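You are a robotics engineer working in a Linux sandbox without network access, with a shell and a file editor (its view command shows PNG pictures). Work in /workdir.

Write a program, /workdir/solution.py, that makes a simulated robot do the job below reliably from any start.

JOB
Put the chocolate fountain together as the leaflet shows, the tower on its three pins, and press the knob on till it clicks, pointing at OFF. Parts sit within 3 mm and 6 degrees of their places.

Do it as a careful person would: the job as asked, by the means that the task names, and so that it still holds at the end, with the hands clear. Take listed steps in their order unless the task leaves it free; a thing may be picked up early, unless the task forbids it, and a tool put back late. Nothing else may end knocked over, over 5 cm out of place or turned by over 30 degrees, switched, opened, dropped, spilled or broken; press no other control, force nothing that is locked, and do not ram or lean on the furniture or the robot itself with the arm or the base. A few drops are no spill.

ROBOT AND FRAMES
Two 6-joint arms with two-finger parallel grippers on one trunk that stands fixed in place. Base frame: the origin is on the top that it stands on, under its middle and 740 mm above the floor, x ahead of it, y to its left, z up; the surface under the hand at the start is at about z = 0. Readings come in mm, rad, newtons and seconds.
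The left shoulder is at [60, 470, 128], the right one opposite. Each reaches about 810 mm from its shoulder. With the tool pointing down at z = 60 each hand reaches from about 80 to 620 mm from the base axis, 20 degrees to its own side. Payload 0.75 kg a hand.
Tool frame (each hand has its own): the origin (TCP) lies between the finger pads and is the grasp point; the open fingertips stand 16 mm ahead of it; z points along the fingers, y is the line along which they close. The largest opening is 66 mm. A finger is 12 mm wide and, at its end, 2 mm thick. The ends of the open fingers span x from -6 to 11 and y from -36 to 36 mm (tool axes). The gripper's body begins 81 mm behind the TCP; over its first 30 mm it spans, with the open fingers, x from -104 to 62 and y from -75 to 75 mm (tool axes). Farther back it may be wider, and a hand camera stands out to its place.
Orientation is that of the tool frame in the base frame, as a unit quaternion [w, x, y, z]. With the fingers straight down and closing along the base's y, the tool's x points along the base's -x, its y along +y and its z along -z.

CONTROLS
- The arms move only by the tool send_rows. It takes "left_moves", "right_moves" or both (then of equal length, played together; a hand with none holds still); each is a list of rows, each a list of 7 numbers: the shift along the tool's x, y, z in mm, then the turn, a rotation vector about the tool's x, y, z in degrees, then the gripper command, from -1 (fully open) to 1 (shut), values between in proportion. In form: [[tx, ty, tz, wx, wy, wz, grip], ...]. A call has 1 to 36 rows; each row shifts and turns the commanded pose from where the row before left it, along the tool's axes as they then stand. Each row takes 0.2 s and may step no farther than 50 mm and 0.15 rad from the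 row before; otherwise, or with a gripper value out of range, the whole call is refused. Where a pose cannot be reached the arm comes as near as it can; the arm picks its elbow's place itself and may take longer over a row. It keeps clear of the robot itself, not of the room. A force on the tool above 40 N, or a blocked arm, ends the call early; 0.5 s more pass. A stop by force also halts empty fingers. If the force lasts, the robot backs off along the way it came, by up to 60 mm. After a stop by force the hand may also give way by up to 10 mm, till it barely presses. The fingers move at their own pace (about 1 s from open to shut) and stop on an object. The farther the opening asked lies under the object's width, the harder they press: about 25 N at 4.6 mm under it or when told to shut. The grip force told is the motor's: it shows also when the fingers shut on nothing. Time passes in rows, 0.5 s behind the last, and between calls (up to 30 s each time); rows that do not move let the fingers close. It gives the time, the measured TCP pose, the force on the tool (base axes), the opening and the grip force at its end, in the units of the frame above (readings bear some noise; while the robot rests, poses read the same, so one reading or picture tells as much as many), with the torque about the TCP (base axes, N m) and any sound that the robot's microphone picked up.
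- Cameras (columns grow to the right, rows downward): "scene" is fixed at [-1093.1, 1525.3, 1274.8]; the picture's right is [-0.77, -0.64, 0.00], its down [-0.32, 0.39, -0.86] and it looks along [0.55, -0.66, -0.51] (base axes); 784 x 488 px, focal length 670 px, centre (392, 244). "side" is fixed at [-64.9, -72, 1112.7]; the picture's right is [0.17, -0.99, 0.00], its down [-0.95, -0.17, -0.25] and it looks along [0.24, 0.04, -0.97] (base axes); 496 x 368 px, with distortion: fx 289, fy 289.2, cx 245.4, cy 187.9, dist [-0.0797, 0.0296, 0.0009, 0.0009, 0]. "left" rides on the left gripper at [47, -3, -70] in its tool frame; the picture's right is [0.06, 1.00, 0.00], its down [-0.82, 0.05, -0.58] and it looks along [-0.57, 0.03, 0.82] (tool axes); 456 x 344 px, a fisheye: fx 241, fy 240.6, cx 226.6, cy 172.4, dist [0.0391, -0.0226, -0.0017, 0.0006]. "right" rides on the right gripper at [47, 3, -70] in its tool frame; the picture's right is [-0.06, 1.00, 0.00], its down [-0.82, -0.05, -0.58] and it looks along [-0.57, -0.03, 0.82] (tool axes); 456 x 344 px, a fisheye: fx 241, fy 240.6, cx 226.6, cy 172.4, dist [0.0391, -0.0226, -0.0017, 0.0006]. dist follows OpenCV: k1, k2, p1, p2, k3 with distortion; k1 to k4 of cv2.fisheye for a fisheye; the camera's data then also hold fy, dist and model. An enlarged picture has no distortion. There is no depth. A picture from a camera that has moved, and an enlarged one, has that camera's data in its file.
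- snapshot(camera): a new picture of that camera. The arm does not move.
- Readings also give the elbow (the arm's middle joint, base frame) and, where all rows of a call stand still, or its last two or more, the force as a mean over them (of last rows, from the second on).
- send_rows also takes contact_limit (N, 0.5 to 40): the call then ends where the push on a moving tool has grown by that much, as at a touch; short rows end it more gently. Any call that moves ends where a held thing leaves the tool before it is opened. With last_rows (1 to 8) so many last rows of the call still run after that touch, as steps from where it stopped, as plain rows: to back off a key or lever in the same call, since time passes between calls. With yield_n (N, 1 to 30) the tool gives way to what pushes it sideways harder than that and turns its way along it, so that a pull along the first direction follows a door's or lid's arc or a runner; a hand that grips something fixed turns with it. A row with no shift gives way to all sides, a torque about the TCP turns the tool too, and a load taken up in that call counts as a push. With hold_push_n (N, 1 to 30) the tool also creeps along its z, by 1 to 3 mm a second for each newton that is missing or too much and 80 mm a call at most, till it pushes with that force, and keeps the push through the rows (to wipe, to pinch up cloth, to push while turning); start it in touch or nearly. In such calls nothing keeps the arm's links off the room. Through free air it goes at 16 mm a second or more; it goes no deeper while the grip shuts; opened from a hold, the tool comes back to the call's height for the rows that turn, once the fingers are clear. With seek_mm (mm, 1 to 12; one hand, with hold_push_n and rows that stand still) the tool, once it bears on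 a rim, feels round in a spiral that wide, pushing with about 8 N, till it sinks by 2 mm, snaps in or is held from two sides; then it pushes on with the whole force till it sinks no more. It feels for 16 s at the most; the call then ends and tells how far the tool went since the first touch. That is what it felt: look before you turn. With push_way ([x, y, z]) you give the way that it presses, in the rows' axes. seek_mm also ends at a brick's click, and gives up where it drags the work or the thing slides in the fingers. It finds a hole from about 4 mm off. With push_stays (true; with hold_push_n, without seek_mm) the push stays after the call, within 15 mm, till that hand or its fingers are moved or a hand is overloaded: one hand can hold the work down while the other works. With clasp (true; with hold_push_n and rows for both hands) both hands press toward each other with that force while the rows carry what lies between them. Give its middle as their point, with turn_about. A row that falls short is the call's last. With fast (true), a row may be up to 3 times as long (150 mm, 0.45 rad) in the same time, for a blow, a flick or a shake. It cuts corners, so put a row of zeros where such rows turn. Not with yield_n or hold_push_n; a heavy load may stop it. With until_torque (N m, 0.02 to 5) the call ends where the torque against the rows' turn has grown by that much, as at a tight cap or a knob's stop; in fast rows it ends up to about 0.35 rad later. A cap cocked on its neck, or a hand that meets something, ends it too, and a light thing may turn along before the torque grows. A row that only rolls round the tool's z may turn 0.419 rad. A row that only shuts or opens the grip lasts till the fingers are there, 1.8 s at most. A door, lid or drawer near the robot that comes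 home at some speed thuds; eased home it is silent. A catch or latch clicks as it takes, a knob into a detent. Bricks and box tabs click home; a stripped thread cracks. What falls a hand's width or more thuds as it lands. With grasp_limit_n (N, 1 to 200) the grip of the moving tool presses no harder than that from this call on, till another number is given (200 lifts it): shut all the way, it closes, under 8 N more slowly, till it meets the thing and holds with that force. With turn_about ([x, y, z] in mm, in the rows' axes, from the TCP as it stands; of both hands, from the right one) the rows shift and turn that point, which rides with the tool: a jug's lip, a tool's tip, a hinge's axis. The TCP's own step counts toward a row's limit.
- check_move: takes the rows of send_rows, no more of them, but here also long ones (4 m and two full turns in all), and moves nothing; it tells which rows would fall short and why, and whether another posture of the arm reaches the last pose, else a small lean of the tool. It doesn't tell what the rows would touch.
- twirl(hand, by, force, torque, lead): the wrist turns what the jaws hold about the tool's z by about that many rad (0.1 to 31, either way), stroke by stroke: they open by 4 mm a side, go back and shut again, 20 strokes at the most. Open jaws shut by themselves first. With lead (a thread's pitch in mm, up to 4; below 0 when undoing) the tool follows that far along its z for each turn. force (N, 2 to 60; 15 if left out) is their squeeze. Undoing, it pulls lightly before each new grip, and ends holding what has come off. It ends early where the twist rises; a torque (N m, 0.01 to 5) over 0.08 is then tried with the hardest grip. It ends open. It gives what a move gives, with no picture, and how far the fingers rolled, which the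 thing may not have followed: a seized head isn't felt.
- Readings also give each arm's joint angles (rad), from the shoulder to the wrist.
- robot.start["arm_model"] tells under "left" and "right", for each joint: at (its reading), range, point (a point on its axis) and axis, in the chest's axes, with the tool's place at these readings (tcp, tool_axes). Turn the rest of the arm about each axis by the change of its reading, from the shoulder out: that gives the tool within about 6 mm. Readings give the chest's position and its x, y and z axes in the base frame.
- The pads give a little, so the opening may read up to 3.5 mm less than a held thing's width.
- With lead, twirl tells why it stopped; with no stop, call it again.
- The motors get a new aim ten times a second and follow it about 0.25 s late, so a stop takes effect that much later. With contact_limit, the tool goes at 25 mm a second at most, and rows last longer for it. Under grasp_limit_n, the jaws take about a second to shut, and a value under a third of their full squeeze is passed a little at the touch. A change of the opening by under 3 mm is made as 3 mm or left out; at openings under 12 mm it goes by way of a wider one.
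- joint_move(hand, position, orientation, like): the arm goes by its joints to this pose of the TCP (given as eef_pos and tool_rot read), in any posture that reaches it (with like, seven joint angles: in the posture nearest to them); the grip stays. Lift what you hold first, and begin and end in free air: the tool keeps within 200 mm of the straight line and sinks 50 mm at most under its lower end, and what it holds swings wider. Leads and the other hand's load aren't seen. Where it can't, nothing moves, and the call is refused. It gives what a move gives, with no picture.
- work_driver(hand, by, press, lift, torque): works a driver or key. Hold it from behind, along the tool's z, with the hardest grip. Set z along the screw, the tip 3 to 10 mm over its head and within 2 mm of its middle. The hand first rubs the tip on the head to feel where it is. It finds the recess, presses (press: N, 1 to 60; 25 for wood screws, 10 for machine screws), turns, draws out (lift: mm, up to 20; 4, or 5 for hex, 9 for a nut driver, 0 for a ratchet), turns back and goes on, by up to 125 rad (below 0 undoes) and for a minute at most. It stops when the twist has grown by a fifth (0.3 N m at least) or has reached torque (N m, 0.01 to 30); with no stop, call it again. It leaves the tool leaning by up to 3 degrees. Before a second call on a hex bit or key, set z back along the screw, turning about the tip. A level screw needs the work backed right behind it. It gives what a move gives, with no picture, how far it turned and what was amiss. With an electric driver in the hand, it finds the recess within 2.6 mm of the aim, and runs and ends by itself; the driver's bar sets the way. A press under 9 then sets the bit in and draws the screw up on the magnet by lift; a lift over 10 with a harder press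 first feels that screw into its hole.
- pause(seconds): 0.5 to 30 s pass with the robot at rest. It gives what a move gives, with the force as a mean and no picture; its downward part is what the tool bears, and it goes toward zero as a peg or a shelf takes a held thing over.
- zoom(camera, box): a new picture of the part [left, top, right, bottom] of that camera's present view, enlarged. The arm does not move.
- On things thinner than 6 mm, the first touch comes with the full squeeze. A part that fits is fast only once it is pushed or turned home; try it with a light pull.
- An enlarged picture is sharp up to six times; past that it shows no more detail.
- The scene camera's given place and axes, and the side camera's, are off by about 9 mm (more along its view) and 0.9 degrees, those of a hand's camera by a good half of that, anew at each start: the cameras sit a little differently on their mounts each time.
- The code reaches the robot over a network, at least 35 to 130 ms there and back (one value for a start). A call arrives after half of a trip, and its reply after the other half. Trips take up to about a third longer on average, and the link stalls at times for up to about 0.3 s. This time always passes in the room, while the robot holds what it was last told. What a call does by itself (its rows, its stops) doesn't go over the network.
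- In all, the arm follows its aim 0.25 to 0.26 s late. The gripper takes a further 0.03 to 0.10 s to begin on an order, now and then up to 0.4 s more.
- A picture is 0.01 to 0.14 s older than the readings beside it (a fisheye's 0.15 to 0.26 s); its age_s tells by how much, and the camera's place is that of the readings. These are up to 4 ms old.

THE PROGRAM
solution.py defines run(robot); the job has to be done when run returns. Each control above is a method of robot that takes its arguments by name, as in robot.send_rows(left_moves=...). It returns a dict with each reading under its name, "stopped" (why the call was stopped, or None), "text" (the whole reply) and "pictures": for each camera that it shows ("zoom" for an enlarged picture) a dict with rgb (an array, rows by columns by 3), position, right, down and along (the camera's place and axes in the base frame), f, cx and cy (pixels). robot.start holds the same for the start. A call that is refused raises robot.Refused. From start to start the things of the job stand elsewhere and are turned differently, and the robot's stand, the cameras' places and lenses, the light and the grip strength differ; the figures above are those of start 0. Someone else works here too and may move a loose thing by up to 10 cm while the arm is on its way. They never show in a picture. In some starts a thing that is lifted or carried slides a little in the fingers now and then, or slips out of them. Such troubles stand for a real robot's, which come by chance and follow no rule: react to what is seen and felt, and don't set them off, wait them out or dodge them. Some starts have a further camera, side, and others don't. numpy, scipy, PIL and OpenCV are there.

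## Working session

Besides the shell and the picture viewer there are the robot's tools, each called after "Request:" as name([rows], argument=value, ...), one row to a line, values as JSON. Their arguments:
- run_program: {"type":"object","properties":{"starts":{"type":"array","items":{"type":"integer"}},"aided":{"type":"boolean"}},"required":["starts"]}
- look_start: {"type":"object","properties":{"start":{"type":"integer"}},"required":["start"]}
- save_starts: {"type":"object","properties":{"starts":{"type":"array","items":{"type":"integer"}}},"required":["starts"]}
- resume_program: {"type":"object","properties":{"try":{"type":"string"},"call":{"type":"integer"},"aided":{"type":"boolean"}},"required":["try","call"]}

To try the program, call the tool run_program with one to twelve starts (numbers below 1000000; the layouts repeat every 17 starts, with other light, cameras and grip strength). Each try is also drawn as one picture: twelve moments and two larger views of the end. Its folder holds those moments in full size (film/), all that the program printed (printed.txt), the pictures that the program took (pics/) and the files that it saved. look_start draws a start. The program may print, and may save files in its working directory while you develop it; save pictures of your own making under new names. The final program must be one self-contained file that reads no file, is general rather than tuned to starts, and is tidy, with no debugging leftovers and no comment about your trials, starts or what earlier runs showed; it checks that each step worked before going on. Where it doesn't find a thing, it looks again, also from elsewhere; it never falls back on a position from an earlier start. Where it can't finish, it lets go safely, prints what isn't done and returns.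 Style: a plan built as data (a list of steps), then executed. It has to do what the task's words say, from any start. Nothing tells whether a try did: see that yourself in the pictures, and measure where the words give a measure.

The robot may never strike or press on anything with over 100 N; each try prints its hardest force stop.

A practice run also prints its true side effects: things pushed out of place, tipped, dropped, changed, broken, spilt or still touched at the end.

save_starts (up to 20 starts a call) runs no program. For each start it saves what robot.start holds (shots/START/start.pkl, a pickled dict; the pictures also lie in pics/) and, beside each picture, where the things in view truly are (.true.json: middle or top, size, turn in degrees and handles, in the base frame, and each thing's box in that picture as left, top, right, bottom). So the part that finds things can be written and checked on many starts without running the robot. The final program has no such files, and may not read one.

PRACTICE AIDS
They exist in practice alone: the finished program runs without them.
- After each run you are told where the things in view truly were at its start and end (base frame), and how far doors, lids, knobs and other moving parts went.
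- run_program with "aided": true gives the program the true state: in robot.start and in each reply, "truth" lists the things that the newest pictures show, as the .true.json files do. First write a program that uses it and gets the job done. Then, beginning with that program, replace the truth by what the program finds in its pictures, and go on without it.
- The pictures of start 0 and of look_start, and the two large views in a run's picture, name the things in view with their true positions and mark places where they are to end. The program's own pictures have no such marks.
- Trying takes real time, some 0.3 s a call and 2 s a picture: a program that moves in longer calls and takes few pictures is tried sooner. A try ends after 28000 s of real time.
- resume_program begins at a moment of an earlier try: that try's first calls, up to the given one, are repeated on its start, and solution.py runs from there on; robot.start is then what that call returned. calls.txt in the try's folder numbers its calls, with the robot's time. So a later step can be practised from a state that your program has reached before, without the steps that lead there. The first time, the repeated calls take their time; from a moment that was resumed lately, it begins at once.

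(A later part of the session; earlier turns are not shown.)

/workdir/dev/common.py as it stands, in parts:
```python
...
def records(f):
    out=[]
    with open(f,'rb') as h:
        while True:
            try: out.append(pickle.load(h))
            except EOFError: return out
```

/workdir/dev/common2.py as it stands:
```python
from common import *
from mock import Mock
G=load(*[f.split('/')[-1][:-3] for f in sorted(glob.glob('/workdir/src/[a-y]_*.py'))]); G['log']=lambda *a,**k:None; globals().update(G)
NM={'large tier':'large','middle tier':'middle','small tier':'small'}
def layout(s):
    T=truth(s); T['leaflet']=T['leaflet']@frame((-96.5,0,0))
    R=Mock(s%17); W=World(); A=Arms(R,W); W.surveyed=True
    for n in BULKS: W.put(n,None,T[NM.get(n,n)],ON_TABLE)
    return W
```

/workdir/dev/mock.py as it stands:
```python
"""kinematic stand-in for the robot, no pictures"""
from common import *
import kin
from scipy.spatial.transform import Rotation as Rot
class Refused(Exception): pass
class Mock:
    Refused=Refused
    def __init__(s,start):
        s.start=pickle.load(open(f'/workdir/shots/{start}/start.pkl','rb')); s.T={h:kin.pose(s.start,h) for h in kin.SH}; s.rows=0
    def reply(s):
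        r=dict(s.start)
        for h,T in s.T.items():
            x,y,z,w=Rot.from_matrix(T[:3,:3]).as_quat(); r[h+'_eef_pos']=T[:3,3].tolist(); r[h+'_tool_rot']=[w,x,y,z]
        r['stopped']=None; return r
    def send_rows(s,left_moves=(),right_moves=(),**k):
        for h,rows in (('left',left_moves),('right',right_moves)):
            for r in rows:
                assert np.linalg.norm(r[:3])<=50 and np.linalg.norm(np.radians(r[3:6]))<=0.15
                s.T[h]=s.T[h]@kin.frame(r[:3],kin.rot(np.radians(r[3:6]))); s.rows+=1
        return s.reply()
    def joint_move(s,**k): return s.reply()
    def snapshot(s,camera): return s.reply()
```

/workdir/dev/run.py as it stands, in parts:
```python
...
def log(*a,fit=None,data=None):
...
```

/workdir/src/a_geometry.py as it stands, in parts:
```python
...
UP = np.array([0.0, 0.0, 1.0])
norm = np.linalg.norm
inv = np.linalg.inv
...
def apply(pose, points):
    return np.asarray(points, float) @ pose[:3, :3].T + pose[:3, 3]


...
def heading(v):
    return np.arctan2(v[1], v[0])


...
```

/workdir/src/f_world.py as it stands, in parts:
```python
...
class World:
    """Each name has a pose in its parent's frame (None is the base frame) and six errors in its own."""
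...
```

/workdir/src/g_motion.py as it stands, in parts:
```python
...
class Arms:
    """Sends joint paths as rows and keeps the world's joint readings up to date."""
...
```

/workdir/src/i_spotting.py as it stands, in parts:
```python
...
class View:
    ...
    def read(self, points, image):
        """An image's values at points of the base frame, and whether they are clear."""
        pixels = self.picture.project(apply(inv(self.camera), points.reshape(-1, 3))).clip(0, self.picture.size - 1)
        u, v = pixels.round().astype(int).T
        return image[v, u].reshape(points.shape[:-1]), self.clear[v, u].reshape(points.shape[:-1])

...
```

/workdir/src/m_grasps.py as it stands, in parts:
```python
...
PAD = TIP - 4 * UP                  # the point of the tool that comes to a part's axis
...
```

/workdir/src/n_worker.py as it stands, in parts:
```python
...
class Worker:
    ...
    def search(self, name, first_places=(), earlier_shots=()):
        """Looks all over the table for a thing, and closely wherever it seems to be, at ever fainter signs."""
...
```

Request:
run_program(starts=[530,564,581,598])

```text
start 530: the program ran to its end; ended at 891 s after 449 calls; force stops 0; side effects: none; picture: runs/041_start530/film.png
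truly, at the start (base frame, mm): fountain basin middle [191.0, 312.0, 17.0], turned 172.0 degrees; fountain auger middle [356.0, 250.0, 92.0], turned -70.0 degrees; fountain tower middle [448.0, 374.0, 83.0], turned 73.0 degrees; large fountain tier middle [144.0, -57.0, 19.0], turned 173.0 degrees; middle fountain tier middle [289.0, -104.0, 17.0], turned -77.0 degrees; small fountain tier middle [-6.0, -144.0, 15.0], turned 162.0 degrees; fountain crown middle [116.0, -331.0, 14.0], turned 98.0 degrees; fountain knob middle [47.0, 212.0, 9.0], turned 50.0 degrees; auger stand middle [356.0, 250.0, 13.0], turned -70.0 degrees; fountain base middle [223.0, 100.0, 45.0], turned -90.0 degrees; leaflet middle [514.0, -267.0, 133.0], turned -87.0 degrees
truly, at the end (base frame, mm): fountain basin middle [261.0, 100.0, 79.0], turned 149.0 degrees; fountain auger middle [260.0, 100.0, 152.0], turned -87.0 degrees; fountain tower middle [261.0, 99.0, 157.0], turned 29.0 degrees; large fountain tier middle [262.0, 100.0, 131.0], turned 125.0 degrees; middle fountain tier middle [261.0, 100.0, 171.0], turned -113.0 degrees; small fountain tier middle [262.0, 100.0, 207.0], turned 89.0 degrees; fountain crown middle [261.0, 99.0, 242.0], turned -15.0 degrees; fountain knob middle [148.0, 101.0, 39.0], turned -94.0 degrees; leaflet middle [514.0, -267.0, 133.0], turned -87.0 degrees
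basin: the basin is not where it was

start 564: the program ran to its end; ended at 880 s after 418 calls; force stops 0; side effects: none; picture: runs/041_start564/film.png
truly, at the start (base frame, mm): fountain basin middle [191.0, 312.0, 17.0], turned 172.0 degrees; fountain auger middle [356.0, 250.0, 92.0], turned -70.0 degrees; fountain tower middle [448.0, 374.0, 83.0], turned 73.0 degrees; large fountain tier middle [144.0, -57.0, 19.0], turned 173.0 degrees; middle fountain tier middle [289.0, -104.0, 17.0], turned -77.0 degrees; small fountain tier middle [-6.0, -144.0, 15.0], turned 162.0 degrees; fountain crown middle [116.0, -331.0, 14.0], turned 98.0 degrees; fountain knob middle [47.0, 212.0, 9.0], turned 50.0 degrees; auger stand middle [356.0, 250.0, 13.0], turned -70.0 degrees; leaflet middle [514.0, -267.0, 133.0], turned -87.0 degrees; fountain base middle [223.0, 100.0, 45.0], turned -90.0 degrees
truly, at the end (base frame, mm): fountain basin middle [260.0, 100.0, 79.0], turned 150.0 degrees; fountain auger middle [260.0, 100.0, 152.0], turned -88.0 degrees; fountain tower middle [261.0, 99.0, 157.0], turned 30.0 degrees; large fountain tier middle [261.0, 100.0, 131.0], turned 123.0 degrees; middle fountain tier middle [260.0, 99.0, 171.0], turned -114.0 degrees; small fountain tier middle [261.0, 100.0, 207.0], turned 87.0 degrees; fountain crown middle [261.0, 100.0, 242.0], turned -16.0 degrees; fountain knob middle [125.0, 192.0, 9.0], turned 158.0 degrees; fountain base middle [223.0, 100.0, 45.0], turned -90.0 degrees; auger stand middle [356.0, 250.0, 13.0], turned -70.0 degrees; leaflet middle [514.0, -267.0, 133.0], turned -87.0 degrees
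knob: the knob has slid too far in the fingers
knob: no hand can bring the knob to its place
knob: no hand can bring the knob to its place
knob: no hand can bring the knob to its place
knob: no hand can bring the knob to its place
knob: no hand can bring the knob to its place
knob: no hand can bring the knob to its place
knob: no hand can bring the knob to its place
knob: no hand can bring the knob to its place
knob: no hand can bring the knob to its place
knob: no hand can bring the knob to its place
<run_path>.Trouble: the knob does not come to its place
NOT DONE ['knob']

start 581: the program ran to its end; ended at 783 s after 411 calls; force stops 0; side effects: none; picture: runs/041_start581/film.png
truly, at the start (base frame, mm): fountain basin middle [191.0, 312.0, 17.0], turned 172.0 degrees; fountain auger middle [356.0, 250.0, 92.0], turned -70.0 degrees; fountain tower middle [448.0, 374.0, 83.0], turned 73.0 degrees; large fountain tier middle [144.0, -57.0, 19.0], turned 173.0 degrees; middle fountain tier middle [289.0, -104.0, 17.0], turned -77.0 degrees; small fountain tier middle [-6.0, -144.0, 15.0], turned 162.0 degrees; fountain crown middle [116.0, -331.0, 14.0], turned 98.0 degrees; fountain knob middle [47.0, 212.0, 9.0], turned 50.0 degrees; fountain base middle [223.0, 100.0, 45.0], turned -90.0 degrees; auger stand middle [356.0, 250.0, 13.0], turned -70.0 degrees; leaflet middle [514.0, -267.0, 133.0], turned -87.0 degrees
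truly, at the end (base frame, mm): fountain basin middle [261.0, 100.0, 79.0], turned 150.0 degrees; fountain auger middle [260.0, 100.0, 152.0], turned -90.0 degrees; fountain tower middle [261.0, 100.0, 157.0], turned 30.0 degrees; large fountain tier middle [261.0, 101.0, 131.0], turned 123.0 degrees; middle fountain tier middle [261.0, 100.0, 171.0], turned -107.0 degrees; small fountain tier middle [261.0, 101.0, 207.0], turned 88.0 degrees; fountain crown middle [261.0, 101.0, 242.0], turned -12.0 degrees; fountain knob middle [148.0, 100.0, 39.0], turned -94.0 degrees; leaflet middle [514.0, -267.0, 133.0], turned -87.0 degrees
knob: the knob has slid too far in the fingers
knob: no hand can bring the knob to its place
knob: no hand can bring the knob to its place
knob: no hand can bring the knob to its place
knob: no hand can bring the knob to its place
knob: no hand can bring the knob to its place
knob: no hand can bring the knob to its place
knob: no hand can bring the knob to its place
knob: no hand can bring the knob to its place
knob: no hand can bring the knob to its place
<run_path>.Trouble: the knob does not come to its place
NOT DONE ['knob']

start 598: the program ran to its end; ended at 2604 s after 839 calls; force stops 0; side effects: none; picture: runs/041_start598/film.png
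truly, at the start (base frame, mm): fountain basin middle [191.0, 312.0, 17.0], turned 172.0 degrees; fountain auger middle [356.0, 250.0, 92.0], turned -70.0 degrees; fountain tower middle [448.0, 374.0, 83.0], turned 73.0 degrees; large fountain tier middle [144.0, -57.0, 19.0], turned 173.0 degrees; middle fountain tier middle [289.0, -104.0, 17.0], turned -77.0 degrees; small fountain tier middle [-6.0, -144.0, 15.0], turned 162.0 degrees; fountain crown middle [116.0, -331.0, 14.0], turned 98.0 degrees; fountain knob middle [47.0, 212.0, 9.0], turned 50.0 degrees; auger stand middle [356.0, 250.0, 13.0], turned -70.0 degrees; leaflet middle [514.0, -267.0, 133.0], turned -87.0 degrees; fountain base middle [223.0, 100.0, 45.0], turned -90.0 degrees
truly, at the end (base frame, mm): fountain basin middle [260.0, 101.0, 79.0], turned 149.0 degrees; fountain auger middle [260.0, 100.0, 152.0], turned -90.0 degrees; fountain tower middle [260.0, 100.0, 157.0], turned 29.0 degrees; large fountain tier middle [260.0, 100.0, 131.0], turned 123.0 degrees; middle fountain tier middle [260.0, 100.0, 171.0], turned -108.0 degrees; small fountain tier middle [193.0, 14.0, 24.0], turned -68.0 degrees; fountain crown middle [116.0, -331.0, 14.0], turned 98.0 degrees; fountain knob middle [47.0, 212.0, 9.0], turned 50.0 degrees; leaflet middle [514.0, -267.0, 133.0], turned -87.0 degrees
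tower: the left arm stopped short: stopped in row 12 (left hand): the held thing left the tool; the commanded pose is now the measured one
small tier: the right arm stopped short: stopped in row 30 (right hand): the held thing left the tool; the commanded pose is now the measured one
small tier: the small tier is not to be found
small tier: the small tier is not to be found
small tier: the small tier is not to be found
small tier: the small tier is not to be found
small tier: the small tier is not to be found
small tier: the small tier is not to be found
small tier: the small tier is not to be found
small tier: the small tier is not to be found
small tier: the small tier is not to be found
small tier: the small tier is not to be found
small tier: the small tier is not to be found
<run_path>.Trouble: the small tier does not come to its place
NOT DONE ['small tier', 'crown', 'knob']
```

```bash
cd /workdir && for s in 530 564 581; do echo == $s; awk '/STATE 7/,0' runs/041_start$s/log.txt | grep -vE "^[0-9]+ \. " | cut -c1-170 | head -60; done
```

```text
== 530
369 STATE 7 t 714.20 cpu 46.12
373 turn knob left [0.09 0.08 0.1  0.08 0.1  0.14 0.1  0.08 0.1  0.1  0.17 0.29 0.78 0.88 0.93 0.92 0.84 0.33 0.09 0.09 0.13 0.1  0.04 0.04 0.02 0.02 0.02 0.02 0.02 0.02 
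373 move knob left 18.74 None [505. 440.   0.] [-0.42 -0.07 -0.91]
381 gap knob 27.90 28.60
383 hold knob 4.61 0.50
386 SLID knob 0.54 0.60 25.01 [ 0.37  0.67 -3.68  2.75 -1.38 -0.37]
386 SWINGS knob 0 [0.65 0.6  0.55 0.54 0.58 0.54 0.43 0.58 0.54 0.36 0.58 0.53 0.4  0.38 0.53 0.39 0.3  0.35 0.26 0.58 0.35 0.54 0.45 0.3  0.4  0.48 0.26 0.34]
387 roll knob left [-0.03  0.37  0.95  0.99  0.95  0.38  0.23] 20 0.99 0.97 #274
387 look True [-1.35  1.37 38.8   2.79 -0.9   1.06] 27.70
387 hold knob 9.01 0.52
389 SWINGS knob 0 [0.66 0.61 0.59 0.5  0.49 0.46 0.41 0.59 0.58 0.32 0.52 0.44 0.41 0.43 0.4  0.41 0.47 0.56 0.28 0.6  0.39 0.58 0.43 0.46 0.37 0.38 0.26 0.36]
390 roll knob left [-0.03  0.42  0.94  0.99  0.96  0.36  0.25] 20 0.99 0.35 #276
390 look True [-0.2   0.92 -0.67 -0.03  0.36 -1.  ] 27.70
394 roll knob left [0.11 0.66 0.86 0.91 0.89 0.27 0.13] 21 0.91 -0.32 #278
394 look True [-0.28  0.87 -0.09  0.58 -1.32 -2.92] 40.70
394 move knob left 9.43 base [-112.1    0.    30.3] [-0.03 -0.83 -0.55]
406 gap knob 27.70 28.60
408 hold knob 4.15 0.02
415 roll knob left [ 0.73  0.82  0.85  0.9  -0.01  0.76  0.77] 21 0.90 0.20 #285
417 roll knob right [0.4  0.59 0.75 0.78 0.76 0.43 0.39] 25 0.78 1.27 #288
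417 look True [-7.4  45.48 31.06  0.66  0.3  -2.87] 27.70
417 hold knob 4.24 -0.03
420 roll knob left [0.72 0.8  0.87 0.9  0.81 0.74 0.75] 21 0.90 -0.07 #291
422 roll knob right [0.15 0.44 0.48 0.5  0.49 0.26 0.2 ] 16 0.50 -0.58 #294
422 look True [ 0.53  2.53 15.38  0.42  0.35  2.46] 27.70
424 at gate [ 0.32  0.22 14.05 -0.06  0.11  0.18]
427 roll knob left [0.75 0.82 0.88 0.91 0.82 0.73 0.75] 21 0.91 -0.02 #297
429 roll knob right [-0.    0.31  0.39  0.39  0.24  0.15  0.23] 12 0.39 -0.85 #300
429 look True [-0.35  0.5   6.86  0.43  0.27  1.53] 27.70
432 roll knob left [0.77 0.82 0.9  0.91 0.83 0.76 0.77] 21 0.91 -0.08 #303
434 roll knob right [-0.   -0.    0.21  0.14  0.17  0.15  0.2 ] 10 0.14 4.70 #306
434 look True [ 0.17  0.27  0.7   0.06  0.04 -0.24] 27.70
437 REPLY send_rows {'heard': 'snap'}
441 roll knob left [ 0.5   0.61  0.83  0.87  0.85  0.68 -0.01] 23 0.87 -0.47 #309
443 roll knob right [-0.   -0.   -0.    0.3   0.28  0.22  0.11] 9 0.30 -0.13 #312
443 look True [-0.05  0.5  -0.68  0.94 -0.46 -3.38] 33.60
443 RESULT knob [ 0.03  0.27 -0.52] 0.56 3.26
443 STATE 8 t 864.10 cpu 58.20
446 measure auger left False 0.00 0 0.00 [-0.  0.  0. -0.  0.  0.] #315
446 inspect [[0.9, 0.5, 0.3, 0.6, 0.2], [-0.4, 0.1, -0.1, 0.4, 1.1], [-0.1, -1.1, 0.3, 0.4, 0.3], [0.6, -0.0, -0.3, 0.2, 0.0], [0.6, 0.3, 0.2, 0.1, 0.0], [0.4, -0.0, 0.1,
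== 564
327 STATE 7 t 616.80 cpu 41.35
331 turn knob left [ 0.09  0.09  0.09  0.08 -0.09  0.11  0.11 -0.05  0.09  0.13  0.17  0.3   0.81  0.91  0.94  0.93  0.3   0.14  0.13  0.06  0.12  0.08  0.06  0.08  0.09 
  0.08  0.1   0.1 ] 25 0.94 139.94 #235
331 move knob left 18.60 None [505. 440.   0.] [-0.42 -0.07 -0.91]
340 gap knob 27.80 28.60
342 hold knob 5.22 0.50
345 SLID knob 0.64 0.65 9.72 [-0.33 -0.02 -2.14 -0.13 -0.1   0.  ]
346 roll knob left [-0.02  0.41  0.94  0.97  0.93  0.39  0.23] 21 0.97 -0.07 #242
346 look True [-1.29 -0.67 39.57 -0.09  0.34 -0.04] 27.80
346 hold knob 7.92 0.51
348 SWINGS knob 0 [0.65 0.6  0.55 0.54 0.46 0.49 0.46 0.4  0.49 0.54 0.54 0.52 0.53 0.35 0.36 0.39 0.48 0.31 0.32 0.46 0.31 0.45 0.43 0.29 0.38 0.36 0.32 0.35]
349 roll knob left [-0.04  0.4   0.92  0.97  0.93  0.82  0.25] 21 0.97 0.27 #244
349 look True [-0.34 -0.15 -0.17 -0.15  0.31  0.18] 27.80
353 roll knob left [0.15 0.8  0.91 0.95 0.92 0.83 0.19] 21 0.95 -0.36 #246
353 look True [-0.07 -0.09 -0.07  0.38 -0.77 -0.86] 40.60
353 move knob left 9.41 base [-112.1    0.    30.3] [-0.   -0.84 -0.55]
365 gap knob 27.50 28.60
367 hold knob 3.68 0.01
372 SLID knob 0.64 0.67 7.04 [ 0.05  0.02 -0.51  3.    1.63 -3.75]
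373 roll knob left [0.81 0.79 0.83 0.83 0.82 0.81 0.84] 22 0.83 -0.04 #253
375 roll knob right [0.34 0.5  0.6  0.85 0.82 0.74 0.45] 25 0.85 2.94 #256
375 look True [-8.5  44.31 30.89  2.59  1.73 -5.58] 27.00
375 hold knob 6.14 -0.08
375 TROUBLE the knob has slid too far in the fingers
378 TROUBLE no hand can bring the knob to its place
381 TROUBLE no hand can bring the knob to its place
384 TROUBLE no hand can bring the knob to its place
387 TROUBLE no hand can bring the knob to its place
390 TROUBLE no hand can bring the knob to its place
393 TROUBLE no hand can bring the knob to its place
396 TROUBLE no hand can bring the knob to its place
399 TROUBLE no hand can bring the knob to its place
402 TROUBLE no hand can bring the knob to its place
405 TROUBLE no hand can bring the knob to its place
405 Traceback (most recent call last):
  File "solution.py", line 2037, in run
    todo=PLAN[k:]; DEV['part']=PLAN[k].part; dump(w,k); w.carry_out(PLAN[k]); log('RESULT',PLAN[k].part,*w.off_seat(PLAN[k]))
                                                        ~~~~~~~~~~~^^^^^^^^^
  File "solution.py", line 1941, in carry_out
    raise Trouble(f"the {step.part} does not come to its place")
<run_path>.Trouble: the knob does not come to its place

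412 REPLY send_rows {'the left tool went since the first touch': [-0.6, 0.3, -0.4]}
413 REPLY send_rows {'the left tool went since the first touch': [-0.5, 0.3, -0.1]}
414 REPLY send_rows {'the left tool went since the first touch': [-0.6, -0.2, -0.2]}
415 REPLY send_rows {'the left tool went since the first touch': [-0.5, 0.1, -0.1]}
== 581
328 STATE 7 t 608.00 cpu 34.06
332 turn knob left [0.1  0.1  0.1  0.1  0.1  0.11 0.11 0.12 0.12 0.13 0.14 0.26 0.81 0.91 0.95 0.94 0.88 0.13 0.11 0.12 0.1  0.06 0.06 0.06 0.08 0.03 0.08 0.08 0.03 0.06 
332 move knob left 18.79 None [505. 440.   0.] [-0.42 -0.07 -0.91]
341 gap knob 28.00 28.60
343 hold knob 4.80 0.50
346 SWINGS knob 0 [0.66 0.6  0.53 0.55 0.39 0.36 0.41 0.6  0.47 0.55 0.43 0.52 0.26 0.39 0.52 0.36 0.42 0.43 0.26 0.43 0.31 0.53 0.41 0.29 0.37 0.29 0.32 0.43]
347 roll knob left [0.32 0.42 0.79 0.83 0.82 0.74 0.3 ] 22 0.83 0.34 #234
347 look True [-0.91 -1.31 42.71 -0.31  0.59 -0.17] 28.00
347 hold knob 5.49 0.50
350 roll knob left [0.34 0.41 0.78 0.83 0.83 0.75 0.3 ] 22 0.83 0.63 #236
350 look True [ 0.52 -1.13 -0.82 -0.28  0.62 -0.27] 28.00
354 roll knob left [0.16 0.83 0.94 0.98 0.96 0.87 0.3 ] 21 0.98 -0.01 #238
354 look True [ 0.14 -2.06 -0.39 -0.26 -0.17 -0.5 ] 40.90
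354 move knob left 9.72 base [-112.1    0.    30.3] [-0.01 -0.82 -0.57]
364 gap knob 27.60 28.60
366 hold knob 3.14 0.01
373 roll knob left [-0.02  0.82  0.91  0.92  0.91  0.85  0.84] 22 0.92 -0.14 #245
375 roll knob right [0.52 0.54 0.85 0.9  0.85 0.47 0.48] 25 0.90 -0.63 #248
375 look True [-8.37 43.46 33.08  0.01 -0.09 -4.95] 27.30
375 hold knob 3.71 -0.06
375 TROUBLE the knob has slid too far in the fingers
378 move knob left 10.06 base [-112.1    0.    30.3] [ 0.14 -0.79 -0.6 ]
378 hold knob 3.19 0.01
380 roll knob left [0.8  0.84 0.9  0.9  0.87 0.85 0.89] 22 0.90 -0.22 #252
382 roll knob right [0.52 0.53 0.87 0.9  0.83 0.47 0.5 ] 25 0.90 0.08 #255
382 look True [-11.08  42.94  32.84   0.33  -0.06   0.48] 27.30
382 hold knob 2.67 0.02
385 roll knob left [0.8  0.83 0.9  0.9  0.87 0.83 0.85] 22 0.90 -0.09 #258
387 roll knob right [-0.    0.47  0.54  0.57  0.58  0.52  0.43] 16 0.57 0.62 #261
387 look True [ 0.51  0.51 15.65  0.91 -0.04 -0.93] 27.30
390 at gate [ 0.25  0.16 14.07  0.05 -0.02  0.09]
393 roll knob left [0.81 0.86 0.92 0.92 0.87 0.87 0.9 ] 22 0.92 -0.14 #264
395 roll knob right [-0.   -0.    0.3   0.31  0.22  0.25  0.3 ] 10 0.31 0.06 #267
395 look True [-0.04  0.05  7.22  0.23  0.22  0.95] 27.30
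398 roll knob left [ 0.8   0.85  0.91 -0.03  0.89  0.86  0.89] 22 0.91 -9.67 #270
400 roll knob right [-0.   -0.   -0.   -0.    0.23  0.16  0.24] 13 0.24 33.04 #273
400 look True [ -0.08  -0.26   0.65  -0.1   -0.15 -14.92] 27.30
401 REPLY send_rows {'heard': 'snap'}
405 roll knob left [ 0.39  0.5   0.56  0.74  0.83 -0.01 -0.01] 23 0.74 2.98 #276
407 roll knob right [-0.   -0.   -0.   -0.   -0.    0.23  0.15] 8 0.23 17.46 #279
407 look True [  0.22   0.37  -0.88   1.55   0.1  -15.41] 33.20
407 TROUBLE no hand can bring the knob to its place
407 TROUBLE no hand can bring the knob to its place
407 TROUBLE no hand can bring the knob to its place
407 TROUBLE no hand can bring the knob to its place
407 TROUBLE no hand can bring the knob to its place
407 TROUBLE no hand can bring the knob to its place
407 TROUBLE no hand can bring the knob to its place
407 TROUBLE no hand can bring the knob to its place
407 TROUBLE no hand can bring the knob to its place
407 Traceback (most recent call last):
  File "solution.py", line 2037, in run
    todo=PLAN[k:]; DEV['part']=PLAN[k].part; dump(w,k); w.carry_out(PLAN[k]); log('RESULT',PLAN[k].part,*w.off_seat(PLAN[k]))
                                                        ~~~~~~~~~~~^^^^^^^^^
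  File "solution.py", line 1941, in carry_out
    raise Trouble(f"the {step.part} does not come to its place")
<run_path>.Trouble: the knob does not come to its place
```

```bash
cd /workdir && awk '/STATE 5/,0' runs/041_start598/log.txt | cut -c1-170 | head -70
```

```text
258 STATE 5 t 460.20 cpu 26.79
258 move small tier right 3.24 tower [  0.   0. 118.] [-0.75  0.13 -0.64]
262 . measure small tier right True 0.92 326 0.30 [0.25 0.08 0.25 0.02 0.27 0.01] #176
264 . measure small tier right True 0.92 326 0.10 [ 0.23 -0.1   0.19 -0.06  0.09 -0.  ] #177
269 . measure small tier right True 0.84 243 0.10 [-0.3  -0.04 -0.08 -0.02  0.04  0.  ] #178
270 gap small tier 37.40 39.00
272 . calm small tier 0.79 0.79 0.33 [-0.56  0.35  0.09  0.1   0.66  0.02]
272 . measure small tier right True 0.79 229 0.30 [-0.49  0.33  0.09  0.07  0.55  0.  ] #179
272 hold small tier 11.67 0.22
273 REPLY send_rows {'stopped': 'stopped in row 30 (right hand): the held thing left the tool; the commanded pose is now the measured one', 'heard': 'thud'}
273 TROUBLE the right arm stopped short: stopped in row 30 (right hand): the held thing left the tool; the commanded pose is now the measured one
275 LOST small tier [193.73  -0.12 201.29] 0.00
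281 measure small tier left False 0.17 405 4.30 [16.81  5.26 -0.19  6.6   4.69  0.01] #180
285 measure small tier right False 0.22 394 3.10 [12.59  3.68 -2.57  7.04 -1.15 -0.  ] #181
288 spot small tier 0.17 [683.28 -37.41   0.  ]
291 spot small tier 0.17 [683.28 -37.41   0.  ]
294 spot small tier 0.17 [683.28 -37.41   0.  ]
296 spot small tier 0.20 [683.82 291.44   0.  ]
298 spot small tier 0.18 [683.09 297.9    0.  ]
300 spot small tier 0.18 [683.09 297.9    0.  ]
303 spot small tier 0.20 [ 536.63 -608.55    0.  ]
305 spot small tier 0.21 [ 432.55 -632.19    0.  ]
307 spot small tier 0.25 [ 421.38 -656.72    0.  ]
310 spot small tier 0.25 [ 421.38 -656.72    0.  ]
313 spot small tier 0.25 [ 421.38 -656.72    0.  ]
315 spot small tier 0.25 [ 421.38 -656.72    0.  ]
317 spot small tier 0.25 [ 421.38 -656.72    0.  ]
319 spot small tier 0.25 [ 421.38 -656.72    0.  ]
322 spot small tier 0.25 [ 421.38 -656.72    0.  ]
324 spot small tier 0.25 [ 421.38 -656.72    0.  ]
326 spot small tier 0.25 [ 421.38 -656.72    0.  ]
328 spot small tier 0.25 [ 421.38 -656.72    0.  ]
328 TROUBLE the small tier is not to be found
332 measure small tier left False 0.17 410 1.80 [ 8.27  8.94 -2.7  -2.75 -2.72  0.  ] #182
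336 measure small tier right False 0.23 395 3.40 [12.73  2.87 -2.06  8.04 -0.61 -0.  ] #183
339 spot small tier 0.18 [680.51 -32.75   0.  ]
342 spot small tier 0.18 [680.51 -32.75   0.  ]
345 spot small tier 0.18 [680.51 -32.75   0.  ]
347 spot small tier 0.20 [682.8  294.15   0.  ]
349 spot small tier 0.18 [681.49 304.99   0.  ]
351 spot small tier 0.18 [681.49 304.99   0.  ]
354 spot small tier 0.20 [ 538.13 -610.03    0.  ]
356 spot small tier 0.20 [ 432.55 -632.6     0.  ]
358 spot small tier 0.27 [ 420.67 -683.89    0.  ]
361 spot small tier 0.27 [ 420.67 -683.89    0.  ]
364 spot small tier 0.27 [ 420.67 -683.89    0.  ]
366 spot small tier 0.27 [ 420.67 -683.89    0.  ]
368 spot small tier 0.27 [ 420.67 -683.89    0.  ]
370 spot small tier 0.27 [ 420.67 -683.89    0.  ]
373 spot small tier 0.27 [ 420.67 -683.89    0.  ]
375 spot small tier 0.27 [ 420.67 -683.89    0.  ]
377 spot small tier 0.27 [ 420.67 -683.89    0.  ]
379 spot small tier 0.27 [ 420.67 -683.89    0.  ]
379 TROUBLE the small tier is not to be found
383 measure small tier left False 0.18 393 3.50 [11.01  8.46  0.54 -3.21 -7.49  0.01] #184
387 measure small tier right False 0.23 401 3.60 [12.7   2.08 -1.02  8.61 -0.94 -0.  ] #185
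390 spot small tier 0.17 [681.91 -31.04   0.  ]
393 spot small tier 0.17 [681.91 -31.04   0.  ]
396 spot small tier 0.16 [682.39 -33.54   0.  ]
398 spot small tier 0.20 [682.97 293.87   0.  ]
400 spot small tier 0.17 [682.63 296.12   0.  ]
402 spot small tier 0.17 [682.63 296.12   0.  ]
405 spot small tier 0.19 [ 539.52 -610.89    0.  ]
407 spot small tier 0.18 [ 431.73 -631.71    0.  ]
409 spot small tier 0.25 [ 420.37 -682.91    0.  ]
412 spot small tier 0.25 [ 420.37 -682.91    0.  ]
415 spot small tier 0.25 [ 420.37 -682.91    0.  ]
417 spot small tier 0.25 [ 420.37 -682.91    0.  ]
419 spot small tier 0.25 [ 420.37 -682.91    0.  ]
421 spot small tier 0.25 [ 420.37 -682.91    0.  ]
```

View /workdir/runs/041_start598/film.png

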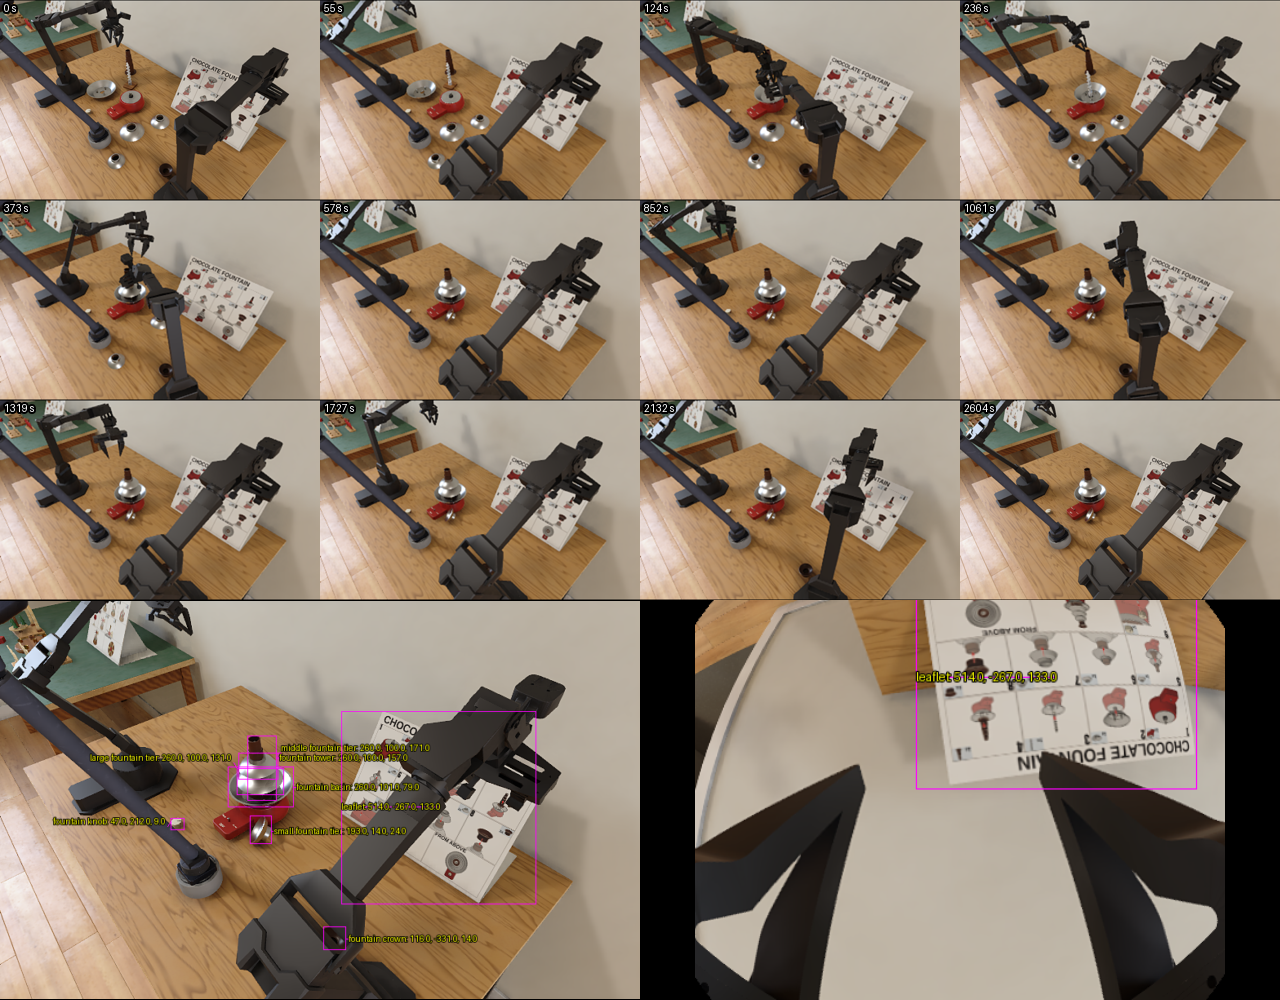

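```bash
cd /workdir/dev && cat > t45.py <<'E'
from common2 import *
import re
R=Mock(3); W=World(); A=Arms(R,W)
for run in sorted(glob.glob('/workdir/runs/0[2-4][0-9]_*')):
    if int(run.split('/')[-1][:3])<26 or not os.path.exists(run+'/fits.pkl'): continue
    L=open(run+'/log.txt').read().split('\n'); F={r['k']:r for r in records(run+'/fits.pkl')}
    seqs=[]; cur=None; side=None
    for l in L:
        w=l.split()
        if len(w)<3: continue
        if w[1]=='move' and w[2]=='knob': side=w[3]
        if w[1]=='gap' and w[2]=='knob': cur=[float(w[3])]; seqs.append(cur)
        m=re.search(r'roll knob (\w+) .* (\d+) ([\d.]+) (-?[\d.]+) #(\d+)',l) or re.search(r'measure knob (\w+) True()()() .*#(\d+)',l)
        if m and cur is not None and m[1]==side and (len(cur)==1 or 'roll' in l):
            P=W.local[side+' camera']@F[int(m[5])]['pose']     # knob in tool
            if norm(apply(P,11.5*UP)-PAD)<8: cur.append(round(float(np.degrees(heading(inv(P)[:3,1]))%180),1))
        if w[1]=='look' and cur is not None:
            g=float(w[-1])
            if g>30: cur=None
            else: cur.append(f'g{g}')
    for c in seqs: print(run.split('/')[-1],*c)
E
sed -i 's/^import re/import re,os/' t45.py; python t45.py
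```

```text
026_start224 27.9 140.6 g27.9 g27.9
026_start224 27.9 9.9 g27.5 g27.5 g27.5 g27.5
027_start224 27.9 140.2 g27.9 g27.9
027_start224 27.5 10.2 g27.5 g27.5 g27.5 g27.5
028_start234 27.0 110.1 g27.0 g27.0 g27.0 g27.0
028_start235 27.9 89.9 g27.9 g27.9 g27.9 g27.9 g27.9
028_start236 27.0 70.3 g27.0 g27.0
028_start236 27.4 g27.4 g27.4 g27.4 g27.4 g27.4
028_start237 27.9 140.7 g27.9 g27.9
028_start237 27.3 70.2 g27.1 g27.1 g27.1 g27.1
028_start241 27.9 139.9 g27.9 g27.9
028_start241 27.6 10.6 g27.6 g27.6 g27.6 g27.6
029_start300 27.2 70.5 g26.9 g26.9 g26.9 g26.9
029_start301 26.9 g27.2 g27.2 g27.1 g27.1
029_start302 27.0 110.2 g27.0 g27.0 g27.0 g27.0
029_start303 27.3 g27.3 g27.3 g27.3 g27.3
029_start304 27.0 69.9 g27.0 g27.0
029_start304 27.0 70.2 g27.0 g27.0 g27.0 g27.0
029_start305 27.8 141.0 g27.8 g27.8
029_start305 27.0 70.5 g27.0 g27.0 g27.0 g27.0
029_start306 27.4 g27.4 g27.4 g27.4 g27.4
029_start307 28.1 50.0 g28.1 g27.8
029_start307 27.8 g27.8 g27.8 g27.5 g27.5
029_start308 27.5 100.7 g27.5 g27.5 g27.5 g27.4 g27.4
029_start311 27.5 g27.5 g27.5 g27.3 g27.3 g27.3
030_start309 27.9 139.7 g27.9 g27.9
030_start309 27.6 10.8 g27.0 g27.0 g27.0
030_start309 27.6 10.4 g27.6 g27.6 g27.6 g27.6
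030_start310 27.5 79.5 g27.5 g27.5 g27.5 g27.5
030_start312 27.0 g27.0 g27.0 g27.0 g27.0
030_start313 27.0 109.7 g27.0 g27.0 g27.0 g27.0
030_start315 28.1 90.7 g28.1 g28.1 g28.1 g28.1
030_start320 28.0 91.0 g28.0 g27.1 g27.1 g27.1
031_start310 27.5 79.5 75.4 g27.0 75.3 g27.0 75.3 g27.0 75.2 g27.0
031_start314 27.9 g27.9 g27.9
031_start314 27.3 g27.3 g27.3 g27.3 g27.3
031_start316 27.5 78.2 78.3 g27.5 78.2 g27.5 78.1 g27.5 78.1 g27.5
031_start320 27.4 120.3 120.2 g27.4 119.9 g27.4 119.9 g27.4 119.9 g27.4
034_start309 27.6 149.5 148.7 g27.6 148.7 g27.6
034_start309 27.9 2.4 19.3 g27.3 12.9 g27.6 10.8 g27.6
034_start309 27.9 2.6 1.8 g27.9 1.8 g27.9 2.0 g27.9 2.3 g27.9 3.4 g27.9 3.0 g27.9
034_start309 27.9 2.6 2.3 g27.9 2.0 g27.9 1.6 g27.9 2.1 g27.9 3.3 g27.9 3.6 g27.9
035_start428 27.9 139.8 139.3 g27.9 139.3 g27.9
035_start428 27.6 11.2 g27.6 11.3 g27.6 g27.6 g27.6
035_start445 27.7 139.6 139.1 g27.7 139.0 g27.7
035_start445 27.5 10.2 g27.5 g27.5 20.9 g27.5 25.3 g27.5 25.8 g27.5
035_start445 27.5 10.7 g27.5 10.8 g27.5 10.9 g27.3 10.3 g27.3
035_start462 27.8 139.5 139.3 g27.8 138.9 g27.8
035_start462 27.6 10.2 10.8 g27.6 11.0 g27.6 10.7 g27.6 10.6 g27.6
035_start479 28.1 139.8 139.8 g28.1 139.6 g28.1
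035_start479 27.7 10.4 13.6 g27.4 14.6 g27.4 14.5 g27.4
035_start479 27.7 10.6 10.7 g27.7 11.0 g27.7 12.0 g27.4 11.8 g27.4
035_start496 27.9 g27.9 g27.9
035_start496 27.6 g27.6 g27.6 g27.6 g27.6
036_start418 27.9 77.7 90.6 g27.9 87.8 g27.9 89.2 g27.9 75.2 g27.9
036_start419 27.8 48.3 49.6 g27.8 48.8 g27.8 48.7 g27.8 48.6 g27.8
036_start420 27.7 g27.7 g27.7
036_start420 27.0 70.9 71.0 g27.0 70.9 g27.0 70.9 g27.0 70.9 g27.0
037_start417 27.4 89.8 75.5 g27.4 75.2 g27.4 75.1 g27.4
037_start417 27.4 109.7 109.5 g27.1 109.5 g27.1 109.4 g27.1 109.5 g27.1
037_start418 27.9 128.5 128.2 g27.9 128.2 g27.9
037_start418 27.6 79.2 78.9 g27.6 78.9 g27.6 78.8 g27.6 78.7 g27.6
037_start420 28.1 90.2 g28.1 g28.1
037_start420 27.0 69.9 70.4 g27.0 70.4 g27.0 70.4 g27.0 70.4 g27.0
037_start421 27.6 g27.6 g27.6 g27.6 g27.6
038_start513 27.9 g27.7 g27.7
038_start513 27.6 g27.4 g27.4 g27.4 g27.4
038_start530 27.9 139.7 139.2 g27.9 139.2 g27.9
038_start530 27.7 10.1 13.8 g27.3 14.8 g27.3 14.9 g27.3 15.1 g27.3 14.6 g27.3
038_start547 27.9 139.2 139.4 g27.9 139.5 g27.9
038_start547 27.6 10.5 0.6 g27.6 10.6 g27.6 10.3 g27.6 9.9 g27.6
041_start530 27.9 139.4 g27.7 g27.7
041_start530 27.7 9.7 9.7 g27.7 10.5 g27.7 10.4 g27.7 9.8 g27.7
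041_start564 27.8 140.0 140.1 g27.8 140.1 g27.8
041_start564 27.5 10.2 13.7 g27.0
041_start581 28.0 139.3 139.1 g28.0 139.2 g28.0
041_start581 27.6 10.2 11.1 g27.3 13.5 g27.3 13.2 g27.3 13.3 g27.3 22.4 g27.3
```

```bash
cd /workdir/dev && cat > t46.py <<'E'
from common2 import *
import os
J=[]
for run in sorted(glob.glob('/workdir/runs/0[3-4][0-9]_*')):
    if not os.path.exists(run+'/moves.pkl'): continue
    for m in records(run+'/moves.pkl'):
        j=m['path'][-1]; J.append(j)
        if j[4]>0 and abs(j[3])>2.1: print(run[-12:],m['n'],m['side'],m['held'],j.round(2))
J=np.array(J); print(len(J),np.percentile(abs(J[J[:,4]>0,3]),[50,90,99,99.9]))
E
python t46.py | tail -30; grep -h "LOST" ../runs/0[2-4]*/log.txt | cut -c1-100; grep -H "LOST" -A3 ../runs/0[2-4]*/log.txt | grep -E "measure|spot" | cut -c1-150 | head -40
```

```text
038_start530 422 left [] [-1.19 -0.25  2.75 -2.49  0.39  2.73]
/039_start15 57 left [] [-1.17 -0.76  3.01 -2.59  0.09  2.49]
6561 [0.17 0.69 1.02 1.24]
153 LOST large tier [159.13  -2.1   41.19] 0.00
39 LOST basin [320.73 409.14  30.42] 0.00
148 LOST large tier [286.61 -40.71  41.25] 0.00
39 LOST basin [326.36 356.95  73.44] 0.00
40 LOST basin [327.78 361.25  98.09] 0.00
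283 LOST crown [311.53 148.74 247.67] 50.20
289 LOST small tier [ 355.89 -182.65   96.56] 0.00
247 LOST middle tier [460.86   3.34  38.65] 0.00
263 LOST small tier [  50.66 -143.93   89.69] 0.00
108 LOST tower [446.82 377.82  43.7 ] 0.00
275 LOST small tier [193.73  -0.12 201.29] 0.00
../runs/024_start213/log.txt-159 . measure large tier right True 0.87 395 0.10 [-0.89  2.7   0.49 -0.02  0.05  0.  ] #85
../runs/024_start213/log.txt-164 . measure large tier left True 0.84 315 0.20 [-0.43  0.17 -0.4  -0.07 -0.18 -0.02] #86
../runs/029_start302/log.txt-43 . measure basin left True 0.92 461 0.10 [-1.77 -0.33  1.81 -0.13 -0.2   0.01] #8
../runs/029_start302/log.txt-43 . measure basin left True 0.86 566 0.10 [-0.03  0.15  0.32 -0.01  0.03  0.15] #10
../runs/029_start305/log.txt-153 . measure large tier right True 0.86 374 0.00 [-0.48  1.28 -0.77 -0.16  0.04  0.  ] #85
../runs/029_start305/log.txt-158 . measure large tier left True 0.87 301 0.30 [ 0.38 -0.18  0.45  0.2  -0.07  0.01] #86
../runs/030_start313/log.txt-43 . measure basin left True 0.88 468 1.10 [-11.82   1.3    1.95  -0.12  -0.26   0.04] #9
../runs/030_start313/log.txt-43 . measure basin left True 0.81 578 0.20 [ 0.15  0.01  0.33 -0.02  0.   -0.26] #11
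../runs/030_start315/log.txt-44 . measure basin left True 0.51 469 2.40 [-6.63 13.69  2.4   3.57  2.07  0.05] #9
../runs/030_start315/log.txt-46 measure basin left False 0.76 451 38.40 [-1.32  0.92  0.16 -2.97 -1.76  0.06] #11
../runs/030_start316/log.txt-289 . measure tower left True 0.66 47 0.10 [ 0.17 -0.22  0.19 -0.05  0.02  0.09] #208
../runs/030_start316/log.txt-291 measure crown left False 0.30 489 7.30 [ -8.99   7.89   4.21 -11.84   6.44   0.  ] #209
../runs/031_start310/log.txt-295 . measure small tier right True 0.83 426 0.70 [-0.83 -9.67  0.68 -0.02 -0.27 -0.02] #180
../runs/031_start310/log.txt-300 . measure small tier left True 0.90 356 1.00 [ 0.07 -0.55 -0.31 -0.5   0.14  0.01] #181
../runs/037_start417/log.txt-251 . measure middle tier left True 0.84 411 0.40 [-6.21  3.69  0.64 -0.09  0.03  0.01] #133
../runs/037_start417/log.txt-254 . measure middle tier left True 0.86 342 0.50 [-0.54 -0.53 -0.38 -0.11 -0.07  0.01] #134
../runs/038_start530/log.txt-267 . measure small tier right True 0.90 367 4.50 [-23.15  -8.6    0.17   0.04   0.17  -0.02] #172
../runs/038_start530/log.txt-270 . measure small tier right True 0.89 326 0.10 [-0.19 -0.21 -0.36 -0.06  0.05  0.  ] #173
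../runs/041_start598/log.txt-112 . measure tower left True 0.81 280 0.10 [-2.56 -0.87 -1.33  0.27  0.24  0.  ] #57
../runs/041_start598/log.txt-113 . measure tower left True 0.80 296 0.30 [ 0.04 -0.1  -0.71  0.11  0.06 -0.06] #59
../runs/041_start598/log.txt-281 measure small tier left False 0.17 405 4.30 [16.81  5.26 -0.19  6.6   4.69  0.01] #180
../runs/041_start598/log.txt-285 measure small tier right False 0.22 394 3.10 [12.59  3.68 -2.57  7.04 -1.15 -0.  ] #181
../runs/041_start598/log.txt-288 spot small tier 0.17 [683.28 -37.41   0.  ]
```

```bash
cd /workdir && grep -H "left the tool" runs/*/printed.txt | sed -E 's/runs\/([0-9]+_start[0-9]+)\/printed.txt:([a-z ]+):.*row ([0-9]+).*/\1 \2 row \3/' | cut -c1-100; ls -d runs/0[2-4]* | wc -l; grep -h "not where it was" runs/0[3-4]*/printed.txt | sort | uniq -c
```

```text
runs/014_start13/printed.txt:<run_path>.Trouble: the left arm stopped short: stopped in row 1 (left 
runs/017_start13/printed.txt:<run_path>.Trouble: the left arm stopped short: stopped in row 10 (left
024_start213 large tier row 11
029_start302 basin row 8
029_start305 large tier row 14
030_start313 basin row 14
030_start315 basin row 17
031_start310 small tier row 11
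032_start400 basin row 8
032_start406 middle tier row 10
033_start413 basin row 9
033_start414 basin row 10
033_start414 basin row 8
037_start417 middle tier row 12
038_start530 small tier row 12
041_start598 tower row 12
041_start598 small tier row 30
88
      5 basin: the basin is not where it was
      1 crown: the crown is not where it was
      4 knob: the knob is not where it was
      5 middle tier: the middle tier is not where it was
```

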